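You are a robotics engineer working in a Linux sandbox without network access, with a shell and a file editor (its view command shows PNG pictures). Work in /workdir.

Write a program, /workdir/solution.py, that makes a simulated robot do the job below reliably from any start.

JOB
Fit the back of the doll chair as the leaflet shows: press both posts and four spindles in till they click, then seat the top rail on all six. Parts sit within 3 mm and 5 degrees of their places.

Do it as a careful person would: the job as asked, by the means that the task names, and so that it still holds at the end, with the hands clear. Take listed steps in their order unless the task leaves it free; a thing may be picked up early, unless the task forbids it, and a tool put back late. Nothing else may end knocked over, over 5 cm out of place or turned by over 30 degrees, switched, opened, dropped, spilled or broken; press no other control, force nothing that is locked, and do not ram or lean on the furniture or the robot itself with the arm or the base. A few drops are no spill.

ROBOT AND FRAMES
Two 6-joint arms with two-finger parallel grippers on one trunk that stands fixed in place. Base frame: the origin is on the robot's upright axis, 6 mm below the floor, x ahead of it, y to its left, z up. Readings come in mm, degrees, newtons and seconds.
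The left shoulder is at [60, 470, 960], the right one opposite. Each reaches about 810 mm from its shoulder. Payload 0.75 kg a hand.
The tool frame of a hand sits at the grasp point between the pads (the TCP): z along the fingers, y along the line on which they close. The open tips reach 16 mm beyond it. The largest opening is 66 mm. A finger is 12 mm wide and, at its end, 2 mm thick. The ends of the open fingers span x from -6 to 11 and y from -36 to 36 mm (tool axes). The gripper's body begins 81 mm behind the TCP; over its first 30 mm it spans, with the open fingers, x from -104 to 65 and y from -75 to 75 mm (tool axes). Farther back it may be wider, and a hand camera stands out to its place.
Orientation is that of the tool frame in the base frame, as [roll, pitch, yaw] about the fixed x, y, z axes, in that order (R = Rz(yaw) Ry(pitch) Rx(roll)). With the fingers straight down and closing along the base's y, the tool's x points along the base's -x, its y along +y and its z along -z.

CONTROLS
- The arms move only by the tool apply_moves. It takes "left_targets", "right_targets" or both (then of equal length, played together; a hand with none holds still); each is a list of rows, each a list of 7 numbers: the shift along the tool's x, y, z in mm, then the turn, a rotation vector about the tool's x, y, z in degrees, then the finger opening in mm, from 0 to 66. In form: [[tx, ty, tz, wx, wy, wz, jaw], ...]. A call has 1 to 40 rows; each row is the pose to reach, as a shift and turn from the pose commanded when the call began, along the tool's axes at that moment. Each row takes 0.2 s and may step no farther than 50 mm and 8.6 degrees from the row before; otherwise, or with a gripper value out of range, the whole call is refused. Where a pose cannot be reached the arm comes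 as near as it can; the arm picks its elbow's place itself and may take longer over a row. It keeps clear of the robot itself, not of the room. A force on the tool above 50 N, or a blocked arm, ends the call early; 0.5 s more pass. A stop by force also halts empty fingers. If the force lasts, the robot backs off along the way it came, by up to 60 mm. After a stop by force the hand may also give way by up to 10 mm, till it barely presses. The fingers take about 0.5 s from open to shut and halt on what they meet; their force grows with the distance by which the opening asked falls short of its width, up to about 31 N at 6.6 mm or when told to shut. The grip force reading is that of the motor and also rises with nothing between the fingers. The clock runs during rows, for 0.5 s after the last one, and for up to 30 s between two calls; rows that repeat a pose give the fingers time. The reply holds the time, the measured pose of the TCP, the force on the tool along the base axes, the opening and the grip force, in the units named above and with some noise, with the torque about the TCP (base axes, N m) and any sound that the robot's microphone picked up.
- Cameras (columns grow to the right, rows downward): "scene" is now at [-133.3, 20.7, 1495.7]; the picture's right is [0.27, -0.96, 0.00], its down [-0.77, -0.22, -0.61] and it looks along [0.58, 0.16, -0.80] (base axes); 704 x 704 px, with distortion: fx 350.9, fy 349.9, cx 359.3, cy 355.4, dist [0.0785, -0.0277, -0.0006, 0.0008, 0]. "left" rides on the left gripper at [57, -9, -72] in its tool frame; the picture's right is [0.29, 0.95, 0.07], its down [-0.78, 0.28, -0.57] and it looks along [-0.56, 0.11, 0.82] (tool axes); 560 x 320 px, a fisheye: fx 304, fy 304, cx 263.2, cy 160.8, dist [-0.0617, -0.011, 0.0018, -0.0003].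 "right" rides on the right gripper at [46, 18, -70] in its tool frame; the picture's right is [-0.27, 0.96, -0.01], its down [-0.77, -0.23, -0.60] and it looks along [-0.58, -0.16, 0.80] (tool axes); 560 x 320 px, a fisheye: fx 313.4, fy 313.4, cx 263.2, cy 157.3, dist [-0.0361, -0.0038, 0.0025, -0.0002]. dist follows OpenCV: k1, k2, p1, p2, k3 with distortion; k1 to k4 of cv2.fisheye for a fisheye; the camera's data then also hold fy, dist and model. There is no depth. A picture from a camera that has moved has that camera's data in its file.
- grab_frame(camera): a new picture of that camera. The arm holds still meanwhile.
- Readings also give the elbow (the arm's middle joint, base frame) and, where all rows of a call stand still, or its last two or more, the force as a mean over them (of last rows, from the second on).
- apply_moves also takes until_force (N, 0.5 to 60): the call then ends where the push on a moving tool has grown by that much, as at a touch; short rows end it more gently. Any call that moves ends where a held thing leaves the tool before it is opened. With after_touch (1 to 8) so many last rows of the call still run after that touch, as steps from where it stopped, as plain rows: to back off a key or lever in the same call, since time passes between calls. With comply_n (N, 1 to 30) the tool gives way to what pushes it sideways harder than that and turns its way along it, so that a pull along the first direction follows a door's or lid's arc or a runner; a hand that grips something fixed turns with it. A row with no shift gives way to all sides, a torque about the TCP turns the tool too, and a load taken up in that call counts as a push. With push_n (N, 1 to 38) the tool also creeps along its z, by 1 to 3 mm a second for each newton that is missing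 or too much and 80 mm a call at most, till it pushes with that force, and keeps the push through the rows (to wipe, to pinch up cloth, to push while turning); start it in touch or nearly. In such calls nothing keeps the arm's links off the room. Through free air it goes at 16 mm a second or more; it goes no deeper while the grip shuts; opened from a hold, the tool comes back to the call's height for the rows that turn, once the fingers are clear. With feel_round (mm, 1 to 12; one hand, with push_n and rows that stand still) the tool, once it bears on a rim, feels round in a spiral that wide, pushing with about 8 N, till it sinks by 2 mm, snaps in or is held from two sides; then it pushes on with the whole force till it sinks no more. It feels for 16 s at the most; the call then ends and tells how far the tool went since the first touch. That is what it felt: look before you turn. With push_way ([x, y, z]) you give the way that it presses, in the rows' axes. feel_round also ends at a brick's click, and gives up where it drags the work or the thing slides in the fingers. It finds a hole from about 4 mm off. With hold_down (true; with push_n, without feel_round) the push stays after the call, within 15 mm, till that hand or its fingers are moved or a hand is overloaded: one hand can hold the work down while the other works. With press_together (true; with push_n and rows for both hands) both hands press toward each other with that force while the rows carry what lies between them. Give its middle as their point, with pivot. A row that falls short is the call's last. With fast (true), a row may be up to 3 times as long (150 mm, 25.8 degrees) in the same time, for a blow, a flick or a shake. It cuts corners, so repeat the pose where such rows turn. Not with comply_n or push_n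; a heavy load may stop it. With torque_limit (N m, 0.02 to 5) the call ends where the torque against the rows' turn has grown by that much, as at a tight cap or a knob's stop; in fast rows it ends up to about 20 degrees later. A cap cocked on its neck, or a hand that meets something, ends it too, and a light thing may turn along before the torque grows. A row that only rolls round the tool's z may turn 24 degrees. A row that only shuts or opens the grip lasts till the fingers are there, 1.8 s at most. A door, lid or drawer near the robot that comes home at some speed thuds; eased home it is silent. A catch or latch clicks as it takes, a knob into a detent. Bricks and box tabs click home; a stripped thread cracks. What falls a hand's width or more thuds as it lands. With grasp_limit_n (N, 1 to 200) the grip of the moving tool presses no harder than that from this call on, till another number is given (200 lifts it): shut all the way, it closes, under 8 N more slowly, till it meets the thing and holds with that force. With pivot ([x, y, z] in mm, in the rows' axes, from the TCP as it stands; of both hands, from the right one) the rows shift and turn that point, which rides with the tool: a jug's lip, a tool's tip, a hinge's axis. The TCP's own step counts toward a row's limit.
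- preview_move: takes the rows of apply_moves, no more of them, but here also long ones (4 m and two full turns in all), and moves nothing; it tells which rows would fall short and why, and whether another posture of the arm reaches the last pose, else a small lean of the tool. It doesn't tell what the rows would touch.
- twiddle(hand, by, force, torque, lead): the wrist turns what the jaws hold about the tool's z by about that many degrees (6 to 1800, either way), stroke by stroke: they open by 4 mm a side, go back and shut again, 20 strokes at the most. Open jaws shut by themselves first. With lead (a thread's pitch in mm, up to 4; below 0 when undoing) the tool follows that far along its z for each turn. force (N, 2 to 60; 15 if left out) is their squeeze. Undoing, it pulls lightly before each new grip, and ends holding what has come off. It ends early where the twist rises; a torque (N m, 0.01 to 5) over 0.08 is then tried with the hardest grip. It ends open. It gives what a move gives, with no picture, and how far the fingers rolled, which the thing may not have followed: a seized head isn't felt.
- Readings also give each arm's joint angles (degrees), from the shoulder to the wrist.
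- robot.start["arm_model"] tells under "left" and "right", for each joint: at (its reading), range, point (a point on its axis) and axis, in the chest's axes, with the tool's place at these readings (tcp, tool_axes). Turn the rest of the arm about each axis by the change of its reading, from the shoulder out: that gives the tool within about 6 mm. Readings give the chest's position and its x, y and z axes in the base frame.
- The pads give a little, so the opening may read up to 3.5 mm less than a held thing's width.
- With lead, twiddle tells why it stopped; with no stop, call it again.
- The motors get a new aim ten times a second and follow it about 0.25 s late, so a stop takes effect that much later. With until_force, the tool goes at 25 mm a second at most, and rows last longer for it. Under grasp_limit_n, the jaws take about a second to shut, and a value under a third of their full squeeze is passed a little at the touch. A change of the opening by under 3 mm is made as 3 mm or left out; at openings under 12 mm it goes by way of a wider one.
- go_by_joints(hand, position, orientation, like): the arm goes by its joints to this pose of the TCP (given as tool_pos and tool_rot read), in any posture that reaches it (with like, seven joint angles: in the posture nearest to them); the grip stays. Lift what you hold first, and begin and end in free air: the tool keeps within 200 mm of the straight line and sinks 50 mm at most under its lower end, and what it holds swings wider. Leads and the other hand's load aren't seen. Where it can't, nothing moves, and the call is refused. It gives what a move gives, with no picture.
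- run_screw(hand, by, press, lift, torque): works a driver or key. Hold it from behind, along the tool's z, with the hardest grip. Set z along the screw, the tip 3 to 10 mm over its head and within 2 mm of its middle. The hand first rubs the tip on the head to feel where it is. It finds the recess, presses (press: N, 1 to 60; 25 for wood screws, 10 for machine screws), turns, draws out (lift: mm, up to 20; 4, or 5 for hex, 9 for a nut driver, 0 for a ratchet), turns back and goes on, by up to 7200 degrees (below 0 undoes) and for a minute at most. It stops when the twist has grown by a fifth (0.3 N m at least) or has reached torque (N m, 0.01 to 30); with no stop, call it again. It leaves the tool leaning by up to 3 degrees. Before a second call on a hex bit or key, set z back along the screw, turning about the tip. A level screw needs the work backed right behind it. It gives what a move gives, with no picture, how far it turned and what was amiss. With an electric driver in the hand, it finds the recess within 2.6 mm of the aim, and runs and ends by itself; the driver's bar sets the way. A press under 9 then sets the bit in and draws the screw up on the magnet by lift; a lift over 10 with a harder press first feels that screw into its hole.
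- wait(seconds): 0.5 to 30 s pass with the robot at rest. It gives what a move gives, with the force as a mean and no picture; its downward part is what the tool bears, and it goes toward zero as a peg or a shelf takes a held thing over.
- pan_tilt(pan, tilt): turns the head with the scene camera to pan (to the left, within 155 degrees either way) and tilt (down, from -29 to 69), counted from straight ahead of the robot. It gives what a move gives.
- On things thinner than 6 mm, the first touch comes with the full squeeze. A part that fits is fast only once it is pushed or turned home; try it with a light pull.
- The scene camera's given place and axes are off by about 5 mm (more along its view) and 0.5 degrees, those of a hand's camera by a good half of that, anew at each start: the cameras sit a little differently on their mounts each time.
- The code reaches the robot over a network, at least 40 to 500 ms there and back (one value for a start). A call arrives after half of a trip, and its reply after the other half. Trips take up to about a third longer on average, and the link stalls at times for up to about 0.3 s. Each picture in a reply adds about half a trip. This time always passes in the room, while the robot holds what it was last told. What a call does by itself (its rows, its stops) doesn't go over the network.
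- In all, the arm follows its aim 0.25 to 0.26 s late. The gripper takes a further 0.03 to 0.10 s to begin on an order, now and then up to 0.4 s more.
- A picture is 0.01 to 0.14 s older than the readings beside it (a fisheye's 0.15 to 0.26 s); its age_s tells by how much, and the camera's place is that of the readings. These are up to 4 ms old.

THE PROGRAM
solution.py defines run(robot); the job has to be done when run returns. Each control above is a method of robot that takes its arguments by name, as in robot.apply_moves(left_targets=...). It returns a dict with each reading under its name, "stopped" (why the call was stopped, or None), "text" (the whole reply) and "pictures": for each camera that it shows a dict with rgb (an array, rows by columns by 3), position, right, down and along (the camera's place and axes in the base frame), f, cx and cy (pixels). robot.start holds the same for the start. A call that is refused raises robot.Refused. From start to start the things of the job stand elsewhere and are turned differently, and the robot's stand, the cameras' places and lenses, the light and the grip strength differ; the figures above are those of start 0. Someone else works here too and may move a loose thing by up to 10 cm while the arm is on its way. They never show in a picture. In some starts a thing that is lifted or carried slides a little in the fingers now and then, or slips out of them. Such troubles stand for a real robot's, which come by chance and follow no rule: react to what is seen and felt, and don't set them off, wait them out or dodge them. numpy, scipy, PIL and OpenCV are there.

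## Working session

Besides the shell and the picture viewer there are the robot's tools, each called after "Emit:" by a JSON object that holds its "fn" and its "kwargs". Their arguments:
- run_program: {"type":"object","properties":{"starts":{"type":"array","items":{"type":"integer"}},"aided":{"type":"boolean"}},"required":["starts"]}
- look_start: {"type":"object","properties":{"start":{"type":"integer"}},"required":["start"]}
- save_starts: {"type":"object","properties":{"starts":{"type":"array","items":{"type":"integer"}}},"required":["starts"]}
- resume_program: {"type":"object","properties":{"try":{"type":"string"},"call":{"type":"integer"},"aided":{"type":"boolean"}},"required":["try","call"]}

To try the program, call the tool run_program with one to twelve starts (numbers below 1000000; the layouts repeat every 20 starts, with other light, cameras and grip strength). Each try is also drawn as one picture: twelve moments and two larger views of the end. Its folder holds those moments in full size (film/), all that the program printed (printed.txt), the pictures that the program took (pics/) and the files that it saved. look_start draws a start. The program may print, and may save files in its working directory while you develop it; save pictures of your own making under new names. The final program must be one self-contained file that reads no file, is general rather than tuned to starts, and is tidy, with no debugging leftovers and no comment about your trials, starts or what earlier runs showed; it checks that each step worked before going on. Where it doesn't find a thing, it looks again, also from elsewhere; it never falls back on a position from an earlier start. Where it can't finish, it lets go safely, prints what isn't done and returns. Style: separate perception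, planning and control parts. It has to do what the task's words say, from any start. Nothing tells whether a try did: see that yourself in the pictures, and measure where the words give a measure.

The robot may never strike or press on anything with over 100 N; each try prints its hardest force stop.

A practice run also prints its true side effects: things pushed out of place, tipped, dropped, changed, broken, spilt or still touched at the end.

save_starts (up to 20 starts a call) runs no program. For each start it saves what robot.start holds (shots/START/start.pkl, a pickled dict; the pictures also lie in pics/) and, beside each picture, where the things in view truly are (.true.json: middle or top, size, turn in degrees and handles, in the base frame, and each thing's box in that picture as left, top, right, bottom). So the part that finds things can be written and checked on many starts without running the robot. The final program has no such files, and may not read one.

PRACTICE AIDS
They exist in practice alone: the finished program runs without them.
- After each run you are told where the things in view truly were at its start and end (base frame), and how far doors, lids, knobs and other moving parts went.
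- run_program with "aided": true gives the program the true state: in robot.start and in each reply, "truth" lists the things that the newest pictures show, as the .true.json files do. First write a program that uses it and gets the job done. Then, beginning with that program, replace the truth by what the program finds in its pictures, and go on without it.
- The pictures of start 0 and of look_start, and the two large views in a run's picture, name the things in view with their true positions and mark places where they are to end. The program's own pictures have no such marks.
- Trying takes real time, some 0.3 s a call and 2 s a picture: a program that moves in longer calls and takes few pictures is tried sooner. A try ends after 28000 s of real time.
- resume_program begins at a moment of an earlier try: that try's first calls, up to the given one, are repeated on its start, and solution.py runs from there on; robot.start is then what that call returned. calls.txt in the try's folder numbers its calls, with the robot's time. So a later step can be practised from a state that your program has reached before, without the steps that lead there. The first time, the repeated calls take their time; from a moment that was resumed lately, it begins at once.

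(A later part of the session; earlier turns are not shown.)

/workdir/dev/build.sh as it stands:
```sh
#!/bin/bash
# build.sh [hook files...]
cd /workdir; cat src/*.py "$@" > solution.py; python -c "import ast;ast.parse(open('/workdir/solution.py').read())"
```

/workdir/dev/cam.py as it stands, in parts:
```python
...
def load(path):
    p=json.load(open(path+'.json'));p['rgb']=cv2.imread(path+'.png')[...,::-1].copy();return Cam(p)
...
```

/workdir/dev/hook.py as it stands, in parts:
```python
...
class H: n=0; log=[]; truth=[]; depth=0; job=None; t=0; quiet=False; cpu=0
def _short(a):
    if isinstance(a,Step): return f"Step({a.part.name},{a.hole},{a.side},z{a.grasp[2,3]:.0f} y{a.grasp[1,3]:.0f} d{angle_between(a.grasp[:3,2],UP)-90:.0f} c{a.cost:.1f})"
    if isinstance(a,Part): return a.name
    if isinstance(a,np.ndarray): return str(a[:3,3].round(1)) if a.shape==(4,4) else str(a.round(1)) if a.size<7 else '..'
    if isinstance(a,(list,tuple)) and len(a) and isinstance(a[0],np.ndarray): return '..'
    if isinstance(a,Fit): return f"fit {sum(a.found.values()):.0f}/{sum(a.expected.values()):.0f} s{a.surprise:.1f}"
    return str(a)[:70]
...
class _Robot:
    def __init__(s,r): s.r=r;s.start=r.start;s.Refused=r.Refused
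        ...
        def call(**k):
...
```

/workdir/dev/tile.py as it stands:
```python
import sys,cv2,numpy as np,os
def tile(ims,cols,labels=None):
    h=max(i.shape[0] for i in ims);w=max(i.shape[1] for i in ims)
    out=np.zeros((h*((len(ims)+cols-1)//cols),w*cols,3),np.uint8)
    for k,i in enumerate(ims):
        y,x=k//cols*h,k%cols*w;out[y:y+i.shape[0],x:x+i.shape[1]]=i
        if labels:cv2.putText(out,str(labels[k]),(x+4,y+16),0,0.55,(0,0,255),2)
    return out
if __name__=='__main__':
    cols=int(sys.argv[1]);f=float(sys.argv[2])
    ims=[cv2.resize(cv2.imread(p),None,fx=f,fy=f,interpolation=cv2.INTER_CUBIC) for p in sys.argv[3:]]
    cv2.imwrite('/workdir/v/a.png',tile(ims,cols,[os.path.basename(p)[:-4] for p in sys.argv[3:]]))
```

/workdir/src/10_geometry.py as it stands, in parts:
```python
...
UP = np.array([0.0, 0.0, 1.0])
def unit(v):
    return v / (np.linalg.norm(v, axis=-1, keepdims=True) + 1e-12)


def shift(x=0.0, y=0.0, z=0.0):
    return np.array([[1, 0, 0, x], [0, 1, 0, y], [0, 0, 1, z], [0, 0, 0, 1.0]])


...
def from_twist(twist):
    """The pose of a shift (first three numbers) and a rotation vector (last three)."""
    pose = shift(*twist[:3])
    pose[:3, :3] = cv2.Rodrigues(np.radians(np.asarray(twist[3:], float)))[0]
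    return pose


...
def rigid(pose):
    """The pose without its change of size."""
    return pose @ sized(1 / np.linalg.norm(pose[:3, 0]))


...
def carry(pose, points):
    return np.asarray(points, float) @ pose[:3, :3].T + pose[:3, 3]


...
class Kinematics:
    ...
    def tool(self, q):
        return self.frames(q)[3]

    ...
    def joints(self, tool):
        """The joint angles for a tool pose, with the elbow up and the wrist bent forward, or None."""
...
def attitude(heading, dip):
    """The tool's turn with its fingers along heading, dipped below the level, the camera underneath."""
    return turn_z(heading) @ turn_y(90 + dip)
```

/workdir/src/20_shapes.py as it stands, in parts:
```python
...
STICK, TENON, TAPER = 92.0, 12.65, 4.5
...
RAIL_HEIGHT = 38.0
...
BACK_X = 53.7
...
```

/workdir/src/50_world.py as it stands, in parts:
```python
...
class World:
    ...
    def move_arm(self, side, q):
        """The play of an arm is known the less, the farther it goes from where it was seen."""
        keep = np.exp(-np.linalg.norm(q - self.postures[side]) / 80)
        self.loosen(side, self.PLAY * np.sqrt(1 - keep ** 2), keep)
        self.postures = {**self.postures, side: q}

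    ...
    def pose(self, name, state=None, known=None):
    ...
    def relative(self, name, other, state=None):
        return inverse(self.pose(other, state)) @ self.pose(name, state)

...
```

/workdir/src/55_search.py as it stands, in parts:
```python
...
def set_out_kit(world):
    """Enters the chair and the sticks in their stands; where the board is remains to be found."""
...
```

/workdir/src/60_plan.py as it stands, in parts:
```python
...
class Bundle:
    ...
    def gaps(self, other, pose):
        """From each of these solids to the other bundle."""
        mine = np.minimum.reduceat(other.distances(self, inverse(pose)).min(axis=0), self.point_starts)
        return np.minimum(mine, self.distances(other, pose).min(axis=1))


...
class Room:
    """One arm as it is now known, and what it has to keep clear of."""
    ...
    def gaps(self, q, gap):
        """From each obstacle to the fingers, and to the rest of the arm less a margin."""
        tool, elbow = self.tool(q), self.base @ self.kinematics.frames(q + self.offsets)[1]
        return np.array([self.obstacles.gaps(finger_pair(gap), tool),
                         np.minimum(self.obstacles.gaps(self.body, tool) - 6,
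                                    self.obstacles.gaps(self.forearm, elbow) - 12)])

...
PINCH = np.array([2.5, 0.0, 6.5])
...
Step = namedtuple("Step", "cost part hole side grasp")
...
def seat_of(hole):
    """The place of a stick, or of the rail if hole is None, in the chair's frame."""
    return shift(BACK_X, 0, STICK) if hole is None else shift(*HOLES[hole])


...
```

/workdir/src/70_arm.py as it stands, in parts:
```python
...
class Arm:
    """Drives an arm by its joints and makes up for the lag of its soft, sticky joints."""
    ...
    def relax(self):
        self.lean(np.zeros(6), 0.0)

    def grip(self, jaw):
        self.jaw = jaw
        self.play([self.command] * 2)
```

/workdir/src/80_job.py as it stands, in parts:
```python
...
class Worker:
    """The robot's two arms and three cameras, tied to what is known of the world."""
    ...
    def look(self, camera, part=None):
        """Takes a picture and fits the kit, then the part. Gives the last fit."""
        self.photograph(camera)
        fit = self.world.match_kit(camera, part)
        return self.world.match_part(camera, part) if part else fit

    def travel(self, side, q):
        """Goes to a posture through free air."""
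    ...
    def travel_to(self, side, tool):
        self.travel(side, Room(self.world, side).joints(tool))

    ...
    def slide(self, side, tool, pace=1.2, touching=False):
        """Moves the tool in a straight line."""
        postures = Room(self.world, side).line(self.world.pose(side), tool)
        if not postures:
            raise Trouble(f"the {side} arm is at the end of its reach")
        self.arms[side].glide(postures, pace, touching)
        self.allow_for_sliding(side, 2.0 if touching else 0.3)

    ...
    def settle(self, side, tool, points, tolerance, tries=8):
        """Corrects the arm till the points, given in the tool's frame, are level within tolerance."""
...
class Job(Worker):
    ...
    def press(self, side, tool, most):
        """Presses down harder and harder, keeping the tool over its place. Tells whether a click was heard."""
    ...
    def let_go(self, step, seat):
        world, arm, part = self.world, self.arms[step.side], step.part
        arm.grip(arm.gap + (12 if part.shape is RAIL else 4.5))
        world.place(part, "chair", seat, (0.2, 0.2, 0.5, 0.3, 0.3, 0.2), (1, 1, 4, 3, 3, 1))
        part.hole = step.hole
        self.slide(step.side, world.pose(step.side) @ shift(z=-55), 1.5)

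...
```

```bash
cd /workdir && tail -8 runs/007_start0/calls.txt | cut -c1-200; cat > dev/x4.py <<'E'

def run(robot):
    np.set_printoptions(precision=2, suppress=True, linewidth=220)
    def rep(d):
        print(d['t'], d.get('left_mean force'), d['left_tool_pos'], d['left_finger_gap'], d['stopped'], [l for l in d['text'].split('\n') if l.strip() and not l.startswith(('t:','left_','right_','chest','head'))])
    arm=Arm(robot,'left',rep);arm.jaw=0
    down=(arm.tool[:3,:3].T@-UP).tolist()
    for n in (10,18,24,30,34,38):
        d=robot.apply_moves(left_targets=[[0,0,0,0,0,0,0]]*10,push_n=n,push_way=down);print(n);rep(d)
    robot.grab_frame(camera='right')
E
dev/build.sh dev/x4.py; cd runs/007_start0; python ../../dev/tile.py 2 0.7 o091_left.jpg o093_right.jpg o095_right.jpg o097_right.jpg
```

```text
316 710.1 s apply_moves
317 711.6 s apply_moves
318 713.1 s apply_moves
319 714.5 s apply_moves
320 716.1 s apply_moves
321 717.6 s apply_moves
322 720.4 s apply_moves
323 720.8 s grab_frame
```

View /workdir/v/a.png

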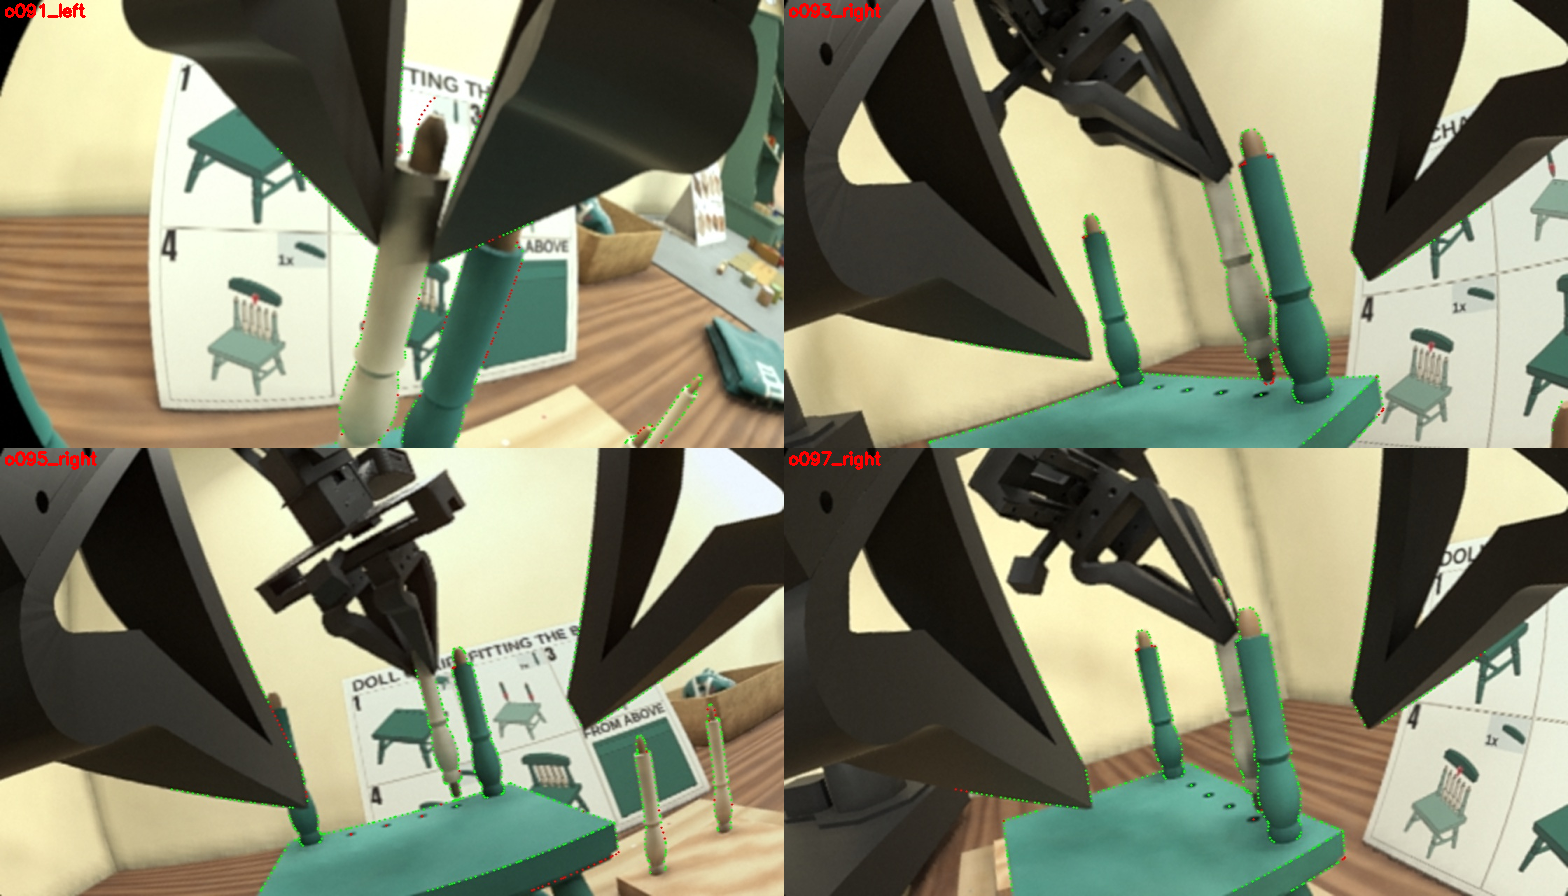

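Emit:
{"fn": "resume_program", "kwargs": {"try": "007_start0", "call": 320, "aided": true}}

```text
start 0: the program ran to its end; ended at 734 s after 7 calls; force stops 0; side effects: chair crest is still touched; picture: runs/008_start0/film.png
truly, at the start (base frame, mm): top rail middle [431.0, 339.0, 785.0], turned 84.0 degrees; back post middle [310.0, 364.0, 829.0], turned 92.0 degrees; back post middle [330.0, 290.0, 829.0], turned -105.0 degrees; spindle middle [417.0, -43.0, 829.0], turned 3.0 degrees; spindle middle [436.0, -117.0, 829.0], turned 164.0 degrees; spindle middle [509.0, -18.0, 829.0], turned 107.0 degrees; spindle middle [528.0, -92.0, 829.0], turned 23.0 degrees; doll chair middle [459.0, 136.0, 819.0], turned -75.0 degrees; folded teal t-shirt middle [597.0, -523.0, 775.0]; folded teal t-shirt middle [605.0, -522.0, 756.0]; chair work board middle [440.0, 132.0, 764.0], turned -75.0 degrees
truly, at the end (base frame, mm): top rail middle [517.0, 148.0, 987.0], turned 105.0 degrees; back post middle [532.0, 86.0, 920.0], turned 150.0 degrees; back post middle [499.0, 211.0, 920.0], turned -61.0 degrees; spindle middle [525.0, 112.0, 920.0], turned -17.0 degrees; spindle middle [513.0, 160.0, 920.0], turned -170.0 degrees; spindle middle [519.0, 136.0, 920.0], turned 91.0 degrees; spindle middle [506.0, 185.0, 920.0], turned 71.0 degrees; doll chair middle [461.0, 135.0, 820.0], turned -75.0 degrees; chair work board middle [443.0, 130.0, 764.0], turned -75.0 degrees; chair leaflet middle [776.0, 36.0, 877.0], turned -82.0 degrees
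10
719.0 [10.28, -5.55, 12.66] [514.2, 150.8, 1008.8] 18.0 None ["left joints allow a turn about the tool's z of: [120.0, -220.0]"]
18
721.9 [4.62, -1.51, 20.16] [514.4, 150.6, 1008.4] 18.3 None ["left joints allow a turn about the tool's z of: [120.0, -220.0]"]
24
724.8 [2.12, 1.62, 28.41] [514.9, 150.6, 1008.1] 18.3 None ["left joints allow a turn about the tool's z of: [120.0, -220.0]"]
30
727.7 [1.72, 2.3, 34.27] [516.3, 149.5, 1005.7] 18.3 None ["left joints allow a turn about the tool's z of: [120.0, -230.0]"]
34
730.6 [1.42, 2.84, 39.08] [517.4, 148.0, 1003.0] 18.6 None ["left joints allow a turn about the tool's z of: [120.0, -230.0]"]
38
733.5 [1.83, 3.05, 43.91] [518.2, 147.8, 1002.8] 18.6 None ["left joints allow a turn about the tool's z of: [120.0, -230.0]"]
```

```bash
cd /workdir && python - <<'E'
import pickle
L=pickle.load(open('runs/007_start0/log.pkl','rb'))
for e in L:
    if e[1]=='grab_frame' and e[0] in(3,287,323):
        t=e[3]['truth'];t=t['things'] if isinstance(t,dict) else t
        for x in t:
            if x['name'] in('top rail','back post','doll chair') or e[0]==323: print(e[0],{k:v for k,v in x.items() if k!='box'})
L=pickle.load(open('runs/007_start2/log.pkl','rb'))
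e=[e for e in L if e[1]=='grab_frame'][-1];t=e[3]['truth'];t=t['things'] if isinstance(t,dict) else t
for x in t:print(x)
E
ls runs/008_start0/pics; python - <<'E'
import cv2
a=cv2.imread('/workdir/runs/007_start0/p323.png')[::-1,::-1]
cv2.imwrite('/workdir/v/a.png',cv2.resize(a[150:320,170:450],None,fx=4,fy=4,interpolation=cv2.INTER_CUBIC))
E
```

```text
3 {'name': 'top rail', 'centre': [431.0, 339.0, 785.0], 'size': [168.0, 19.0, 38.0], 'yaw': 84.0, 'tilt': 0, 'foot_top_z': [766.0, 804.0]}
3 {'name': 'back post', 'centre': [310.0, 364.0, 829.0], 'size': [20.0, 20.0, 118.0], 'yaw': 92.0, 'tilt': 0, 'foot_top_z': [771.0, 888.0]}
3 {'name': 'back post', 'centre': [330.0, 290.0, 829.0], 'size': [20.0, 20.0, 118.0], 'yaw': -105.0, 'tilt': 0, 'foot_top_z': [771.0, 888.0]}
3 {'name': 'doll chair', 'centre': [459.0, 136.0, 819.0], 'size': [171.0, 151.0, 108.0], 'yaw': -75.0, 'tilt': 0, 'foot_top_z': [765.0, 873.0]}
287 {'name': 'top rail', 'centre': [431.0, 339.0, 785.0], 'size': [168.0, 19.0, 38.0], 'yaw': 84.0, 'tilt': 0, 'foot_top_z': [766.0, 804.0]}
287 {'name': 'back post', 'centre': [529.0, 87.0, 920.0], 'size': [20.0, 20.0, 118.0], 'yaw': 150.0, 'tilt': 0, 'foot_top_z': [861.0, 979.0]}
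287 {'name': 'back post', 'centre': [496.0, 213.0, 920.0], 'size': [20.0, 20.0, 118.0], 'yaw': -61.0, 'tilt': 0, 'foot_top_z': [861.0, 979.0]}
287 {'name': 'doll chair', 'centre': [459.0, 136.0, 820.0], 'size': [171.0, 151.0, 108.0], 'yaw': -75.0, 'tilt': 0, 'foot_top_z': [766.0, 874.0]}
323 {'name': 'top rail', 'centre': [513.0, 150.0, 987.0], 'size': [168.0, 19.0, 38.0], 'yaw': 105.0, 'tilt': 0, 'foot_top_z': [967.0, 1006.0]}
323 {'name': 'back post', 'centre': [529.0, 87.0, 920.0], 'size': [20.0, 20.0, 118.0], 'yaw': 150.0, 'tilt': 0, 'foot_top_z': [861.0, 979.0]}
323 {'name': 'back post', 'centre': [496.0, 213.0, 920.0], 'size': [20.0, 20.0, 118.0], 'yaw': -61.0, 'tilt': 0, 'foot_top_z': [861.0, 979.0]}
323 {'name': 'spindle', 'centre': [522.0, 114.0, 920.0], 'size': [17.0, 17.0, 118.0], 'yaw': -17.0, 'tilt': 0, 'foot_top_z': [861.0, 979.0]}
323 {'name': 'spindle', 'centre': [509.0, 162.0, 920.0], 'size': [17.0, 17.0, 118.0], 'yaw': -170.0, 'tilt': 0, 'foot_top_z': [861.0, 979.0]}
323 {'name': 'spindle', 'centre': [516.0, 138.0, 920.0], 'size': [17.0, 17.0, 118.0], 'yaw': 91.0, 'tilt': 0, 'foot_top_z': [861.0, 979.0]}
323 {'name': 'spindle', 'centre': [503.0, 186.0, 920.0], 'size': [17.0, 17.0, 118.0], 'yaw': 71.0, 'tilt': 0, 'foot_top_z': [861.0, 979.0]}
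323 {'name': 'doll chair', 'centre': [459.0, 136.0, 820.0], 'size': [171.0, 151.0, 108.0], 'yaw': -75.0, 'tilt': 0, 'foot_top_z': [766.0, 874.0]}
323 {'name': 'chair work board', 'centre': [440.0, 131.0, 764.0], 'size': [631.0, 287.0, 37.0], 'yaw': -75.0, 'tilt': 0, 'foot_top_z': [746.0, 783.0]}
323 {'name': 'chair leaflet', 'centre': [776.0, 36.0, 877.0], 'size': [416.0, 191.0, 263.0], 'yaw': -82.0, 'tilt': 0, 'foot_top_z': [746.0, 1008.0]}
{'name': 'top rail', 'centre': [419.0, 337.0, 781.0], 'size': [175.0, 20.0, 40.0], 'yaw': -74.0, 'tilt': 0, 'foot_top_z': [761.0, 801.0]}
{'name': 'back post', 'centre': [474.0, 45.0, 921.0], 'size': [20.0, 20.0, 122.0], 'yaw': -170.0, 'tilt': 0, 'foot_top_z': [860.0, 982.0]}
{'name': 'back post', 'centre': [460.0, 179.0, 922.0], 'size': [20.0, 20.0, 122.0], 'yaw': 37.0, 'tilt': 0, 'foot_top_z': [861.0, 983.0]}
{'name': 'spindle', 'centre': [339.0, -71.0, 827.0], 'size': [17.0, 17.0, 122.0], 'yaw': 161.0, 'tilt': 0, 'foot_top_z': [766.0, 888.0]}
{'name': 'spindle', 'centre': [347.0, -150.0, 827.0], 'size': [17.0, 17.0, 122.0], 'yaw': -19.0, 'tilt': 0, 'foot_top_z': [766.0, 888.0]}
{'name': 'spindle', 'centre': [437.0, -61.0, 827.0], 'size': [17.0, 17.0, 122.0], 'yaw': -69.0, 'tilt': 0, 'foot_top_z': [766.0, 888.0]}
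{'name': 'spindle', 'centre': [446.0, -140.0, 827.0], 'size': [17.0, 17.0, 122.0], 'yaw': -119.0, 'tilt': 0, 'foot_top_z': [766.0, 888.0]}
{'name': 'doll chair', 'centre': [409.0, 106.0, 817.0], 'size': [177.0, 157.0, 112.0], 'yaw': -84.0, 'tilt': 0, 'foot_top_z': [761.0, 873.0]}
{'name': 'chair work board', 'centre': [390.0, 104.0, 759.0], 'size': [655.0, 298.0, 39.0], 'yaw': -84.0, 'tilt': 0, 'foot_top_z': [740.0, 779.0]}
374_right.json
374_right.png
```

View /workdir/v/a.png

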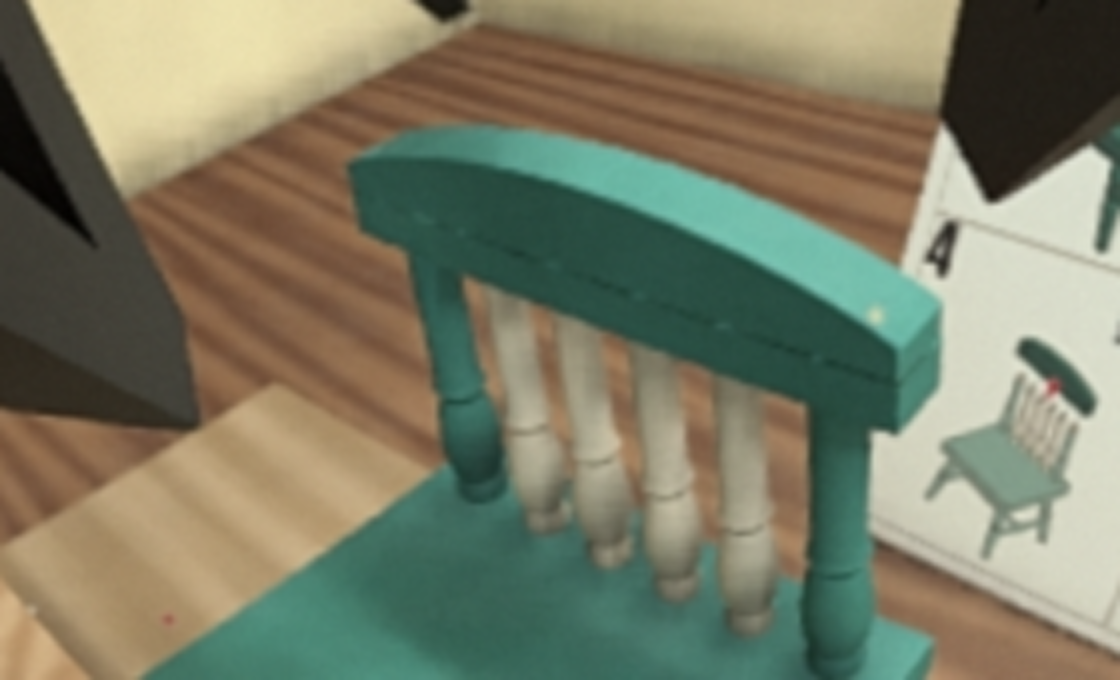

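```bash
cd /workdir && cat > dev/res.py <<'E'

def restore(robot,run,call):
    """A Job with the world of an earlier run at its last picture up to this call."""
    L=pickle.load(open(f'/workdir/runs/{run}/log.pkl','rb'))
    S=[e for e in L if e[1]=='world' and e[0]<=call][-1][3]
    robot.start=dict(robot.start);robot.start['pictures']=pickle.load(open('/workdir/shots/0/start.pkl','rb'))['pictures']
    if 'left_tool_pos' not in robot.start: robot.start.update([e for e in L if e[1] not in('world','grab_frame') and e[0]<=call][-1][3])
    j=Job.__new__(Job);Worker.__init__(j,robot);w=j.world;j.sticks,j.rail=set_out_kit(w)
    w.state,w.covariance,w.slots,w.links,w.postures=S['state'],S['cov'],S['slots'],S['links'],S['postures']
    w.parts=[]
    for d in S['parts']:
        p=next(p for p in j.sticks+[j.rail] if p.name==d['name']);vars(p).update(d);w.parts.append(p)
    for h,a in j.arms.items():w.move_arm(h,a.q);a.command=S.get('commands',{}).get(h)
    # commanded poses, replayed from the log
    for e in L:
        if e[0]>call or e[1] in('world','grab_frame'):continue
        for h,a in j.arms.items():
            k=e[2];T=None
            if e[1]=='go_by_joints' and k['hand']==h:a.command=np.delete(k['like'],2)
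            if h+'_targets' in k:a.command=a.kinematics.joints(a.kinematics.tool(a.command)@from_twist(k[h+'_targets'][-1][:6]));a.jaw=k[h+'_targets'][-1][6]
            if h+'_targets' in k and e[3]['stopped']:a.command=np.delete(e[3][h+'_joint angles'],2)
    H.n=call
    return j
E
cat > dev/x4.py <<'E'

def _run(robot):
    j=restore(robot,'007_start0',320);w=j.world;L,R=j.arms.values();rail=j.rail
    room=Room(w,'right');tgt=carry(w.pose('chair'),[BACK_X,-40,STICK]);lens=w.relative('right camera','right')[:3,3];sight=unit(np.array([5.,0,17])-lens)
    best=None
    for hd,dip,dist in itertools.product(range(10,80,10),(24,30,36),(130,150,170,200)):
        q=room.joints(shift(*tgt)@attitude(hd,dip)@shift(*-(lens+dist*sight)))
        if q is not None and room.gaps(q,66).min()>15 and (best is None or dist+hd<best[0]):best=dist+hd,q
    j.travel('right',best[1]);j.look('right',rail)
    T=w.pose('left')
    print('PULL');j.slide('left',shift(z=6)@T,0.3,True);j.look('right',rail)
    j.slide('left',shift(z=-1)@T,0.3,True);j.look('right',rail);L.relax()
    st=Step(0,rail,None,'left',np.eye(4));j.let_go(st,w.relative('top rail','chair'));j.look('right',rail)
    L.grip(0)
    for y in(60,-60,0):
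        top=RAIL_HEIGHT-16*(y/83.85)**2
        G=rigid(w.pose('chair')@seat_of(None)@shift(0,y,top+2)@attitude(-90,72))@shift(-6,0,-17)
        j.travel_to('left',shift(z=25)@G);j.slide('left',shift(z=3)@G);j.settle('left',shift(z=3)@G,[PINCH],1)
        print('PRESS',y,j.press('left',G,37));j.look('right',rail);j.slide('left',shift(z=25)@G);j.look('right',rail)
E
sed -i 's/    if isinstance(a,(list,tuple)) and len(a) and isinstance(a\[0\],np.ndarray): return/    if not isinstance(a,Fit) and isinstance(a,(list,tuple)) and len(a) and isinstance(a[0],np.ndarray): return/; s/else str(a.round(1)) if a.size<7/else str(a.round(1).tolist()) if a.size<7/' dev/hook.py; dev/build.sh dev/hook.py dev/res.py dev/x4.py
```

```text
(no output)
```

Emit:
{"fn": "resume_program", "kwargs": {"try": "007_start0", "call": 320, "aided": true}}

```text
start 0: the program ran to its end; ended at 755 s after 21 calls; force stops 0; side effects: chair crest was dropped, not set down; picture: runs/009_start0/film.png
truly, at the start (base frame, mm): top rail middle [431.0, 339.0, 785.0], turned 84.0 degrees; back post middle [310.0, 364.0, 829.0], turned 92.0 degrees; back post middle [330.0, 290.0, 829.0], turned -105.0 degrees; spindle middle [417.0, -43.0, 829.0], turned 3.0 degrees; spindle middle [436.0, -117.0, 829.0], turned 164.0 degrees; spindle middle [509.0, -18.0, 829.0], turned 107.0 degrees; spindle middle [528.0, -92.0, 829.0], turned 23.0 degrees; doll chair middle [459.0, 136.0, 819.0], turned -75.0 degrees; folded teal t-shirt middle [597.0, -523.0, 775.0]; folded teal t-shirt middle [605.0, -522.0, 756.0]; chair work board middle [440.0, 132.0, 764.0], turned -75.0 degrees
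truly, at the end (base frame, mm): top rail middle [640.0, 188.0, 755.0], turned 98.0 degrees; back post middle [529.0, 87.0, 920.0], turned 150.0 degrees; back post middle [496.0, 213.0, 920.0], turned -61.0 degrees; spindle middle [522.0, 114.0, 920.0], turned -17.0 degrees; spindle middle [509.0, 162.0, 920.0], turned -170.0 degrees; spindle middle [516.0, 138.0, 920.0], turned 91.0 degrees; spindle middle [503.0, 186.0, 920.0], turned 71.0 degrees; doll chair middle [459.0, 136.0, 820.0], turned -75.0 degrees; chair work board middle [440.0, 131.0, 764.0], turned -75.0 degrees; chair leaflet middle [777.0, 36.0, 877.0], turned -82.0 degrees
1.5 [#328 t734]
    #329 l 9 t 736.6 F [-0.6, -1.1, -7.6] gap 30.0 z 1069.0  ['heard: thud']
#330 right kit fit 297/316 s0.3 board [458.2 140.1 874.1] 14.9 1.0015 chair [ 0.2 -0.4 -0.1] err [-2.   3.4  0.1] (0.1s)
#330 right top rail False err [-126.5  -33.9  242.4] tilt 0.4/90 miss [[2.2, -0.2, 12.0], [4.0, -0.3, 12.2]] lean [-0.4 -0.1] doubt 0.30 (0.1s)
#331 l 2 t 738.9 F [1.44, -1.66, -6.12] gap 0.0 z 1069.4  
> travel left [25.0, 21.2, 66.5, 15.8, 79.5, -51.0] [#331 t739]
  #332 l 9 t 741.5 F [17.4, -8.3, 3.1] gap 0.0 z 1043.8  
> slide left [ 495.3  211.2 1019.1] [#332 t742]
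  #333 l 9 t 744.2 F [2.8, -2.3, 6.3] gap 0.0 z 1019.4  
> settle left [ 495.3  211.2 1019.1] .. 1 [#333 t744]
  #334 l 2 t 745.5 F [-14.5, 7.8, -6.4] gap 0.0 z 1019.3  
  #335 l 2 t 746.7 F [-16.2, 7.9, -7.1] gap 0.0 z 1021.1  
> press left [ 495.3  211.2 1016.1] 37 [#335 t747]
  #336 l 3 t 748.2 F [14.73, -6.69, 4.47] gap 0.0 z 1016.8  
  #337 l 3 t 749.6 F [12.18, -5.99, 2.83] gap 0.0 z 1009.3  
  #338 l 3 t 751.2 F [7.52, -4.2, 1.95] gap 0.0 z 1009.5  
  = False
PRESS 60 False
#339 right kit fit 294/313 s0.3 board [458.2 140.1 874.1] 14.9 1.0015 chair [ 0.2 -0.4 -0.1] err [-2.1  3.3  0.1] (0.1s)
#339 right top rail False err [-126.6  -34.1  242.4] tilt 0.4/90 miss [[2.2, -0.2, 12.0], [4.0, -0.3, 12.2]] lean [-0.4 -0.1] doubt 0.30 (0.1s)
> slide left [ 495.3  211.2 1041.1] [#339 t751]
  #340 l 9 t 754.7 F [-1.2, 0.9, -8.0] gap 0.0 z 1044.9  
#341 right kit fit 298/317 s0.1 board [458.1 140.1 874.1] 14.9 1.0015 chair [ 0.2 -0.4 -0.1] err [-2.1  3.3  0.1] (0.1s)
#341 right top rail False err [-126.6  -34.1  242.4] tilt 0.4/90 miss [[2.2, -0.2, 12.0], [4.0, -0.3, 12.2]] lean [-0.4 -0.1] doubt 0.30 (0.1s)
> travel left None [#341 t755]
  !! Trouble('no free way for the left arm')
Traceback (most recent call last):
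  File "solution.py", line 1689, in run
    try: _run(_Robot(robot))
         ~~~~^^^^^^^^^^^^^^^
  File "solution.py", line 1733, in _run
    j.travel_to('left',shift(z=25)@G);j.slide('left',shift(z=3)@G);j.settle('left',shift(z=3)@G,[PINCH],1)
    ~~~~~~~~~~~^^^^^^^^^^^^^^^^^^^^^^
  File "solution.py", line 1403, in travel_to
    self.travel(side, Room(self.world, side).joints(tool))
    ~~~~~~~~~~~^^^^^^^^^^^^^^^^^^^^^^^^^^^^^^^^^^^^^^^^^^^
  File "solution.py", line 1618, in g
    r=f(self,*a,**k)
  File "solution.py", line 1398, in travel
    raise Trouble(f"no free way for the {side} arm")
<run_path>.Trouble: no free way for the left arm
END calls 341 t 754.7 cpu 3
```

```bash
cd /workdir; cat > dev/show.sh <<'E'
#!/bin/bash
grep -v " kit fit" /workdir/runs/$1/printed.txt | grep -v "> slide\|> travel\|> go_home\|= fit\|> settle" | sed 's/^ *//' | cut -c1-${2:-190}
E
chmod +x dev/show.sh; dev/show.sh 009_start0
```

```text
#321 r 29 t 723.0 F [-7.2, -21.8, -0.2] gap 66.0 z 988.5  
#322 right top rail fit 141/145 s3.5 err [-1.4  3.3 -0.7] tilt 0.2/0 pinch [-0.1 -0.7 31.8] dip 65.2 miss [[1.1, -0.5, 0.9], [0.9, -0.5, 0.9]] lean [-0.2 -0. ] doubt 0.83 (0.1s)
PULL
#323 l 5 t 726.0 F [-7.0, 2.6, -8.1] gap 18.0 z 1021.4  
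#324 right top rail fit 97/130 s1.0 err [-1.6  3.9 -0.9] tilt 0.5/0 pinch [ 0.1 -0.4 32.2] dip 65.3 miss [[2.6, -0.3, 12.7], [3.3, -0.3, 12.9]] lean [-0.4 -0.1] doubt 1.08 (0.2s)
#325 l 9 t 730.0 F [8.7, -4.5, 8.9] gap 18.0 z 1020.6  
#326 right top rail fit 101/132 s2.2 err [-1.3  3.8 -0.7] tilt 0.5/1 pinch [ 0.2 -0.1 32.1] dip 63.8 miss [[2.4, -0.5, 11.9], [4.0, -0.6, 12.1]] lean [-0.5 -0.1] doubt 1.24 (0.1s)
#327 l 3 t 732.6 F [-0.35, 0.41, -0.51] gap 18.0 z 1020.7  
> let_go Step(top rail,None,left,z0 y0 d-90 c0.0) [ 56.8  -0.2 104.1] [#327 t733]
#328 l 2 t 733.9 F [0.63, -0.21, 0.37] gap 30.3 z 1020.8  
#329 l 9 t 736.6 F [-0.6, -1.1, -7.6] gap 30.0 z 1069.0  ['heard: thud']
#330 right top rail False err [-126.5  -33.9  242.4] tilt 0.4/90 miss [[2.2, -0.2, 12.0], [4.0, -0.3, 12.2]] lean [-0.4 -0.1] doubt 0.30 (0.1s)
#331 l 2 t 738.9 F [1.44, -1.66, -6.12] gap 0.0 z 1069.4  
#332 l 9 t 741.5 F [17.4, -8.3, 3.1] gap 0.0 z 1043.8  
#333 l 9 t 744.2 F [2.8, -2.3, 6.3] gap 0.0 z 1019.4  
#334 l 2 t 745.5 F [-14.5, 7.8, -6.4] gap 0.0 z 1019.3  
#335 l 2 t 746.7 F [-16.2, 7.9, -7.1] gap 0.0 z 1021.1  
> press left [ 495.3  211.2 1016.1] 37 [#335 t747]
#336 l 3 t 748.2 F [14.73, -6.69, 4.47] gap 0.0 z 1016.8  
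#337 l 3 t 749.6 F [12.18, -5.99, 2.83] gap 0.0 z 1009.3  
#338 l 3 t 751.2 F [7.52, -4.2, 1.95] gap 0.0 z 1009.5  
= False
PRESS 60 False
#339 right top rail False err [-126.6  -34.1  242.4] tilt 0.4/90 miss [[2.2, -0.2, 12.0], [4.0, -0.3, 12.2]] lean [-0.4 -0.1] doubt 0.30 (0.1s)
#340 l 9 t 754.7 F [-1.2, 0.9, -8.0] gap 0.0 z 1044.9  
#341 right top rail False err [-126.6  -34.1  242.4] tilt 0.4/90 miss [[2.2, -0.2, 12.0], [4.0, -0.3, 12.2]] lean [-0.4 -0.1] doubt 0.30 (0.1s)
!! Trouble('no free way for the left arm')
Traceback (most recent call last):
File "solution.py", line 1689, in run
try: _run(_Robot(robot))
~~~~^^^^^^^^^^^^^^^
File "solution.py", line 1733, in _run
j.travel_to('left',shift(z=25)@G);j.slide('left',shift(z=3)@G);j.settle('left',shift(z=3)@G,[PINCH],1)
~~~~~~~~~~~^^^^^^^^^^^^^^^^^^^^^^
File "solution.py", line 1403, in travel_to
self.travel(side, Room(self.world, side).joints(tool))
~~~~~~~~~~~^^^^^^^^^^^^^^^^^^^^^^^^^^^^^^^^^^^^^^^^^^^
File "solution.py", line 1618, in g
r=f(self,*a,**k)
File "solution.py", line 1398, in travel
raise Trouble(f"no free way for the {side} arm")
<run_path>.Trouble: no free way for the left arm
END calls 341 t 754.7 cpu 3
```

```bash
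cd /workdir && python - <<'E'
import cv2,numpy as np
ims=[cv2.resize(cv2.imread(f'/workdir/runs/009_start0/p{n}.png')[::-1,::-1][110:250,170:450],None,fx=4,fy=4,interpolation=cv2.INTER_CUBIC) for n in(322,324)]
cv2.imwrite('/workdir/v/a.png',np.vstack(ims))
E
sed -i "/PULL/d; /j.slide('left',shift(z=-1)/d; s/attitude(-90,72)/attitude(-70,55)/; s/for y in(60,-60,0)/for y in(60,-60,30,-30,0)/" dev/x4.py;  dev/build.sh dev/hook.py dev/res.py dev/x4.py
```

```text
(no output)
```

View /workdir/v/a.png

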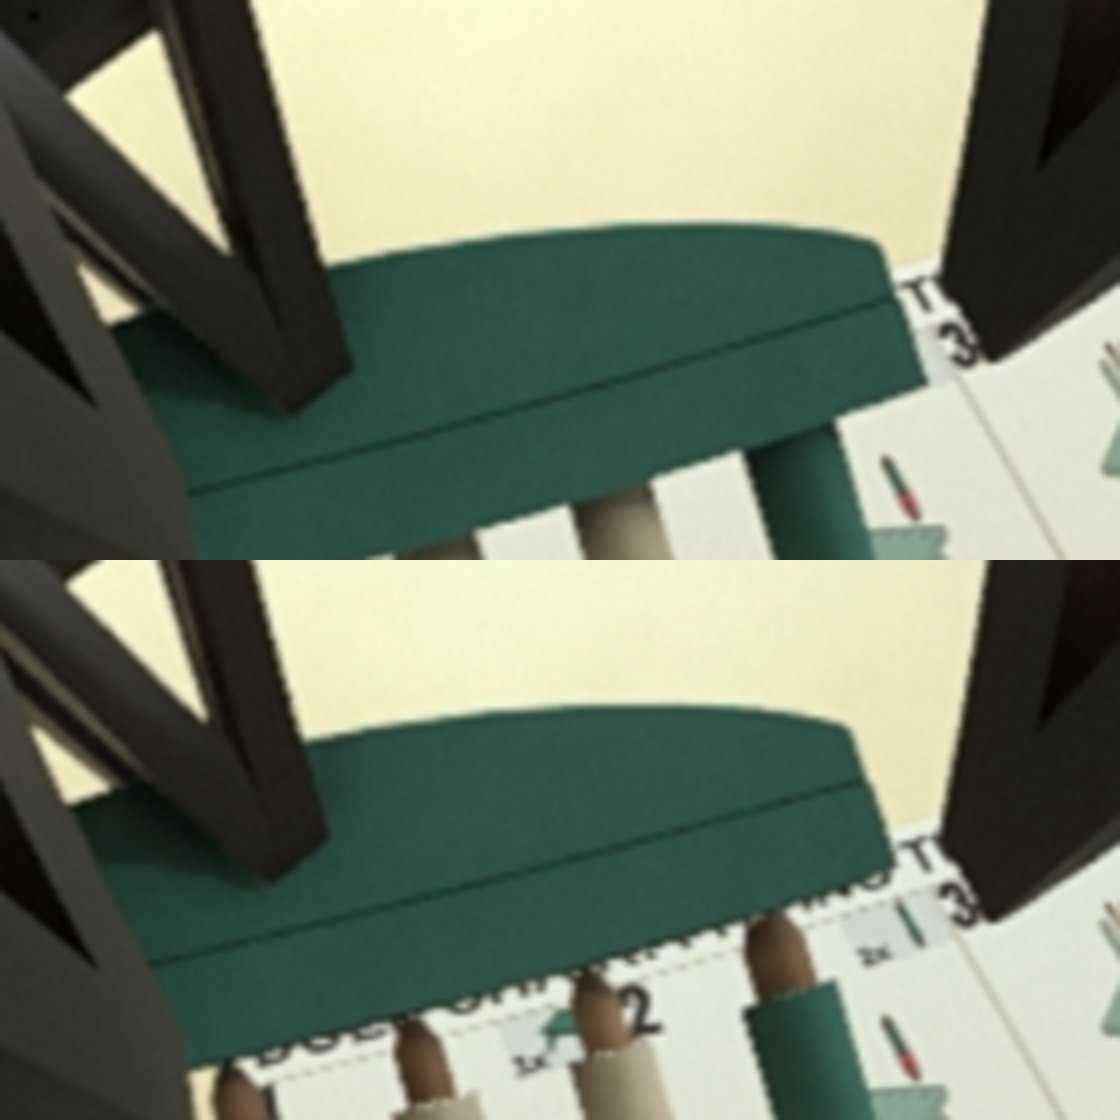

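Emit:
{"fn": "resume_program", "kwargs": {"try": "007_start0", "call": 320, "aided": true}}

```text
start 0: the program ran to its end; ended at 883 s after 100 calls; force stops 0; side effects: none; picture: runs/010_start0/film.png
truly, at the start (base frame, mm): top rail middle [431.0, 339.0, 785.0], turned 84.0 degrees; back post middle [310.0, 364.0, 829.0], turned 92.0 degrees; back post middle [330.0, 290.0, 829.0], turned -105.0 degrees; spindle middle [417.0, -43.0, 829.0], turned 3.0 degrees; spindle middle [436.0, -117.0, 829.0], turned 164.0 degrees; spindle middle [509.0, -18.0, 829.0], turned 107.0 degrees; spindle middle [528.0, -92.0, 829.0], turned 23.0 degrees; doll chair middle [459.0, 136.0, 819.0], turned -75.0 degrees; folded teal t-shirt middle [597.0, -523.0, 775.0]; folded teal t-shirt middle [605.0, -522.0, 756.0]; chair work board middle [440.0, 132.0, 764.0], turned -75.0 degrees
truly, at the end (base frame, mm): top rail middle [515.0, 150.0, 987.0], turned 105.0 degrees; back post middle [531.0, 87.0, 920.0], turned 150.0 degrees; back post middle [498.0, 213.0, 920.0], turned -61.0 degrees; spindle middle [524.0, 114.0, 920.0], turned -17.0 degrees; spindle middle [511.0, 162.0, 920.0], turned -170.0 degrees; spindle middle [517.0, 138.0, 920.0], turned 91.0 degrees; spindle middle [505.0, 186.0, 920.0], turned 71.0 degrees; doll chair middle [460.0, 136.0, 820.0], turned -75.0 degrees; chair work board middle [441.0, 131.0, 764.0], turned -75.0 degrees; chair leaflet middle [776.0, 36.0, 877.0], turned -82.0 degrees
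 0.0 z 1027.0  
  = False
PRESS -30 False
#400 right kit fit 223/238 s1.6 board [458.8 140.  874.2] 14.9 1.0014 chair [ 0.7 -0.6 -0.2] err [-0.9  3.2  0.2] (0.1s)
#400 right top rail fit 150/151 s0.5 err [-1.9  5.  -1.4] tilt 1.2/0 miss [[-2.0, 1.5, 0.2], [4.8, 1.3, 0.2]] lean [ 1.2 -0.1] doubt 1.12 (0.1s)
> slide left [ 516.   128.4 1046.7] [#400 t851]
  #401 l 9 t 854.2 F [-15.7, 8.5, -6.6] gap 0.0 z 1049.6  
#402 right kit fit 218/231 s1.5 board [458.8 140.1 874.2] 14.9 1.0014 chair [ 0.7 -0.6 -0.2] err [-1.   3.2  0.2] (0.1s)
#402 right top rail fit 150/151 s0.6 err [-1.   5.3 -1.5] tilt 1.4/0 miss [[-2.4, 1.7, 0.2], [5.2, 1.5, 0.2]] lean [ 1.4 -0.1] doubt 1.04 (0.1s)
> travel left [29.3, 16.3, 77.4, 19.6, 54.1, -32.1] [#402 t854]
  #403 l 9 t 857.6 F [15.8, -9.5, 4.0] gap 0.0 z 1052.4  
> slide left [ 508.8  157.3 1026.7] [#403 t858]
  #404 l 9 t 860.3 F [2.9, -1.2, 5.4] gap 0.0 z 1031.9  
> settle left [ 508.8  157.3 1026.7] .. 1 [#404 t860]
> press left [ 508.8  157.3 1023.7] 37 [#404 t860]
  #405 l 3 t 861.8 F [2.93, -1.5, 8.69] gap 0.0 z 1028.2  
  #406 l 3 t 863.2 F [4.55, -1.14, 15.64] gap 0.0 z 1027.8  
  #407 l 3 t 864.7 F [-13.9, 8.48, 8.57] gap 0.0 z 1027.7  
  #408 l 3 t 866.2 F [-16.14, 9.74, 11.36] gap 0.0 z 1027.7  
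  #409 l 3 t 867.6 F [-10.85, 7.94, 17.58] gap 0.0 z 1027.6  
  #410 l 3 t 869.1 F [-3.49, 3.68, 24.37] gap 0.0 z 1027.6  
  #411 l 3 t 870.5 F [-10.65, 7.56, 25.39] gap 0.0 z 1027.4  
  #412 l 3 t 872.0 F [-9.03, 7.73, 28.13] gap 0.0 z 1027.3  
  #413 l 3 t 873.4 F [-12.27, 9.29, 29.54] gap 0.0 z 1027.2  
  #414 l 3 t 874.9 F [-14.52, 12.35, 34.59] gap 0.0 z 1027.1  
  #415 l 3 t 876.3 F [-11.7, 10.62, 37.31] gap 0.0 z 1027.1  
  #416 l 3 t 877.8 F [-18.02, 14.33, 37.8] gap 0.0 z 1026.8  
  #417 l 4 t 879.4 F [1.05, -0.59, 2.02] gap 0.0 z 1028.3  
  = False
PRESS 0 False
#418 right kit fit 228/244 s2.1 board [459.1 140.1 874.2] 14.9 1.0014 chair [ 1.  -0.7 -0.2] err [-1.3  3.2 -0.8] (0.1s)
#418 right top rail fit 146/149 s0.6 err [-1.3  5.5 -1.5] tilt 1.5/1 miss [[-2.7, 1.9, 0.2], [5.5, 1.6, 0.2]] lean [ 1.5 -0.1] doubt 0.99 (0.0s)
> slide left [ 508.8  157.3 1048.7] [#418 t879]
  #419 l 9 t 882.8 F [-0.6, 1.0, -7.2] gap 0.0 z 1053.3  
#420 right kit fit 228/249 s1.3 board [459.1 140.1 874.2] 14.9 1.0014 chair [ 1.  -0.6 -0.2] err [-1.3  3.3 -0.8] (0.1s)
#420 right top rail fit 143/146 s0.4 err [-1.3  5.6 -1.5] tilt 1.6/0 miss [[-3.0, 2.1, 0.2], [5.8, 1.8, 0.1]] lean [ 1.6 -0.1] doubt 0.94 (0.0s)
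END calls 420 t 882.8 cpu 4
```

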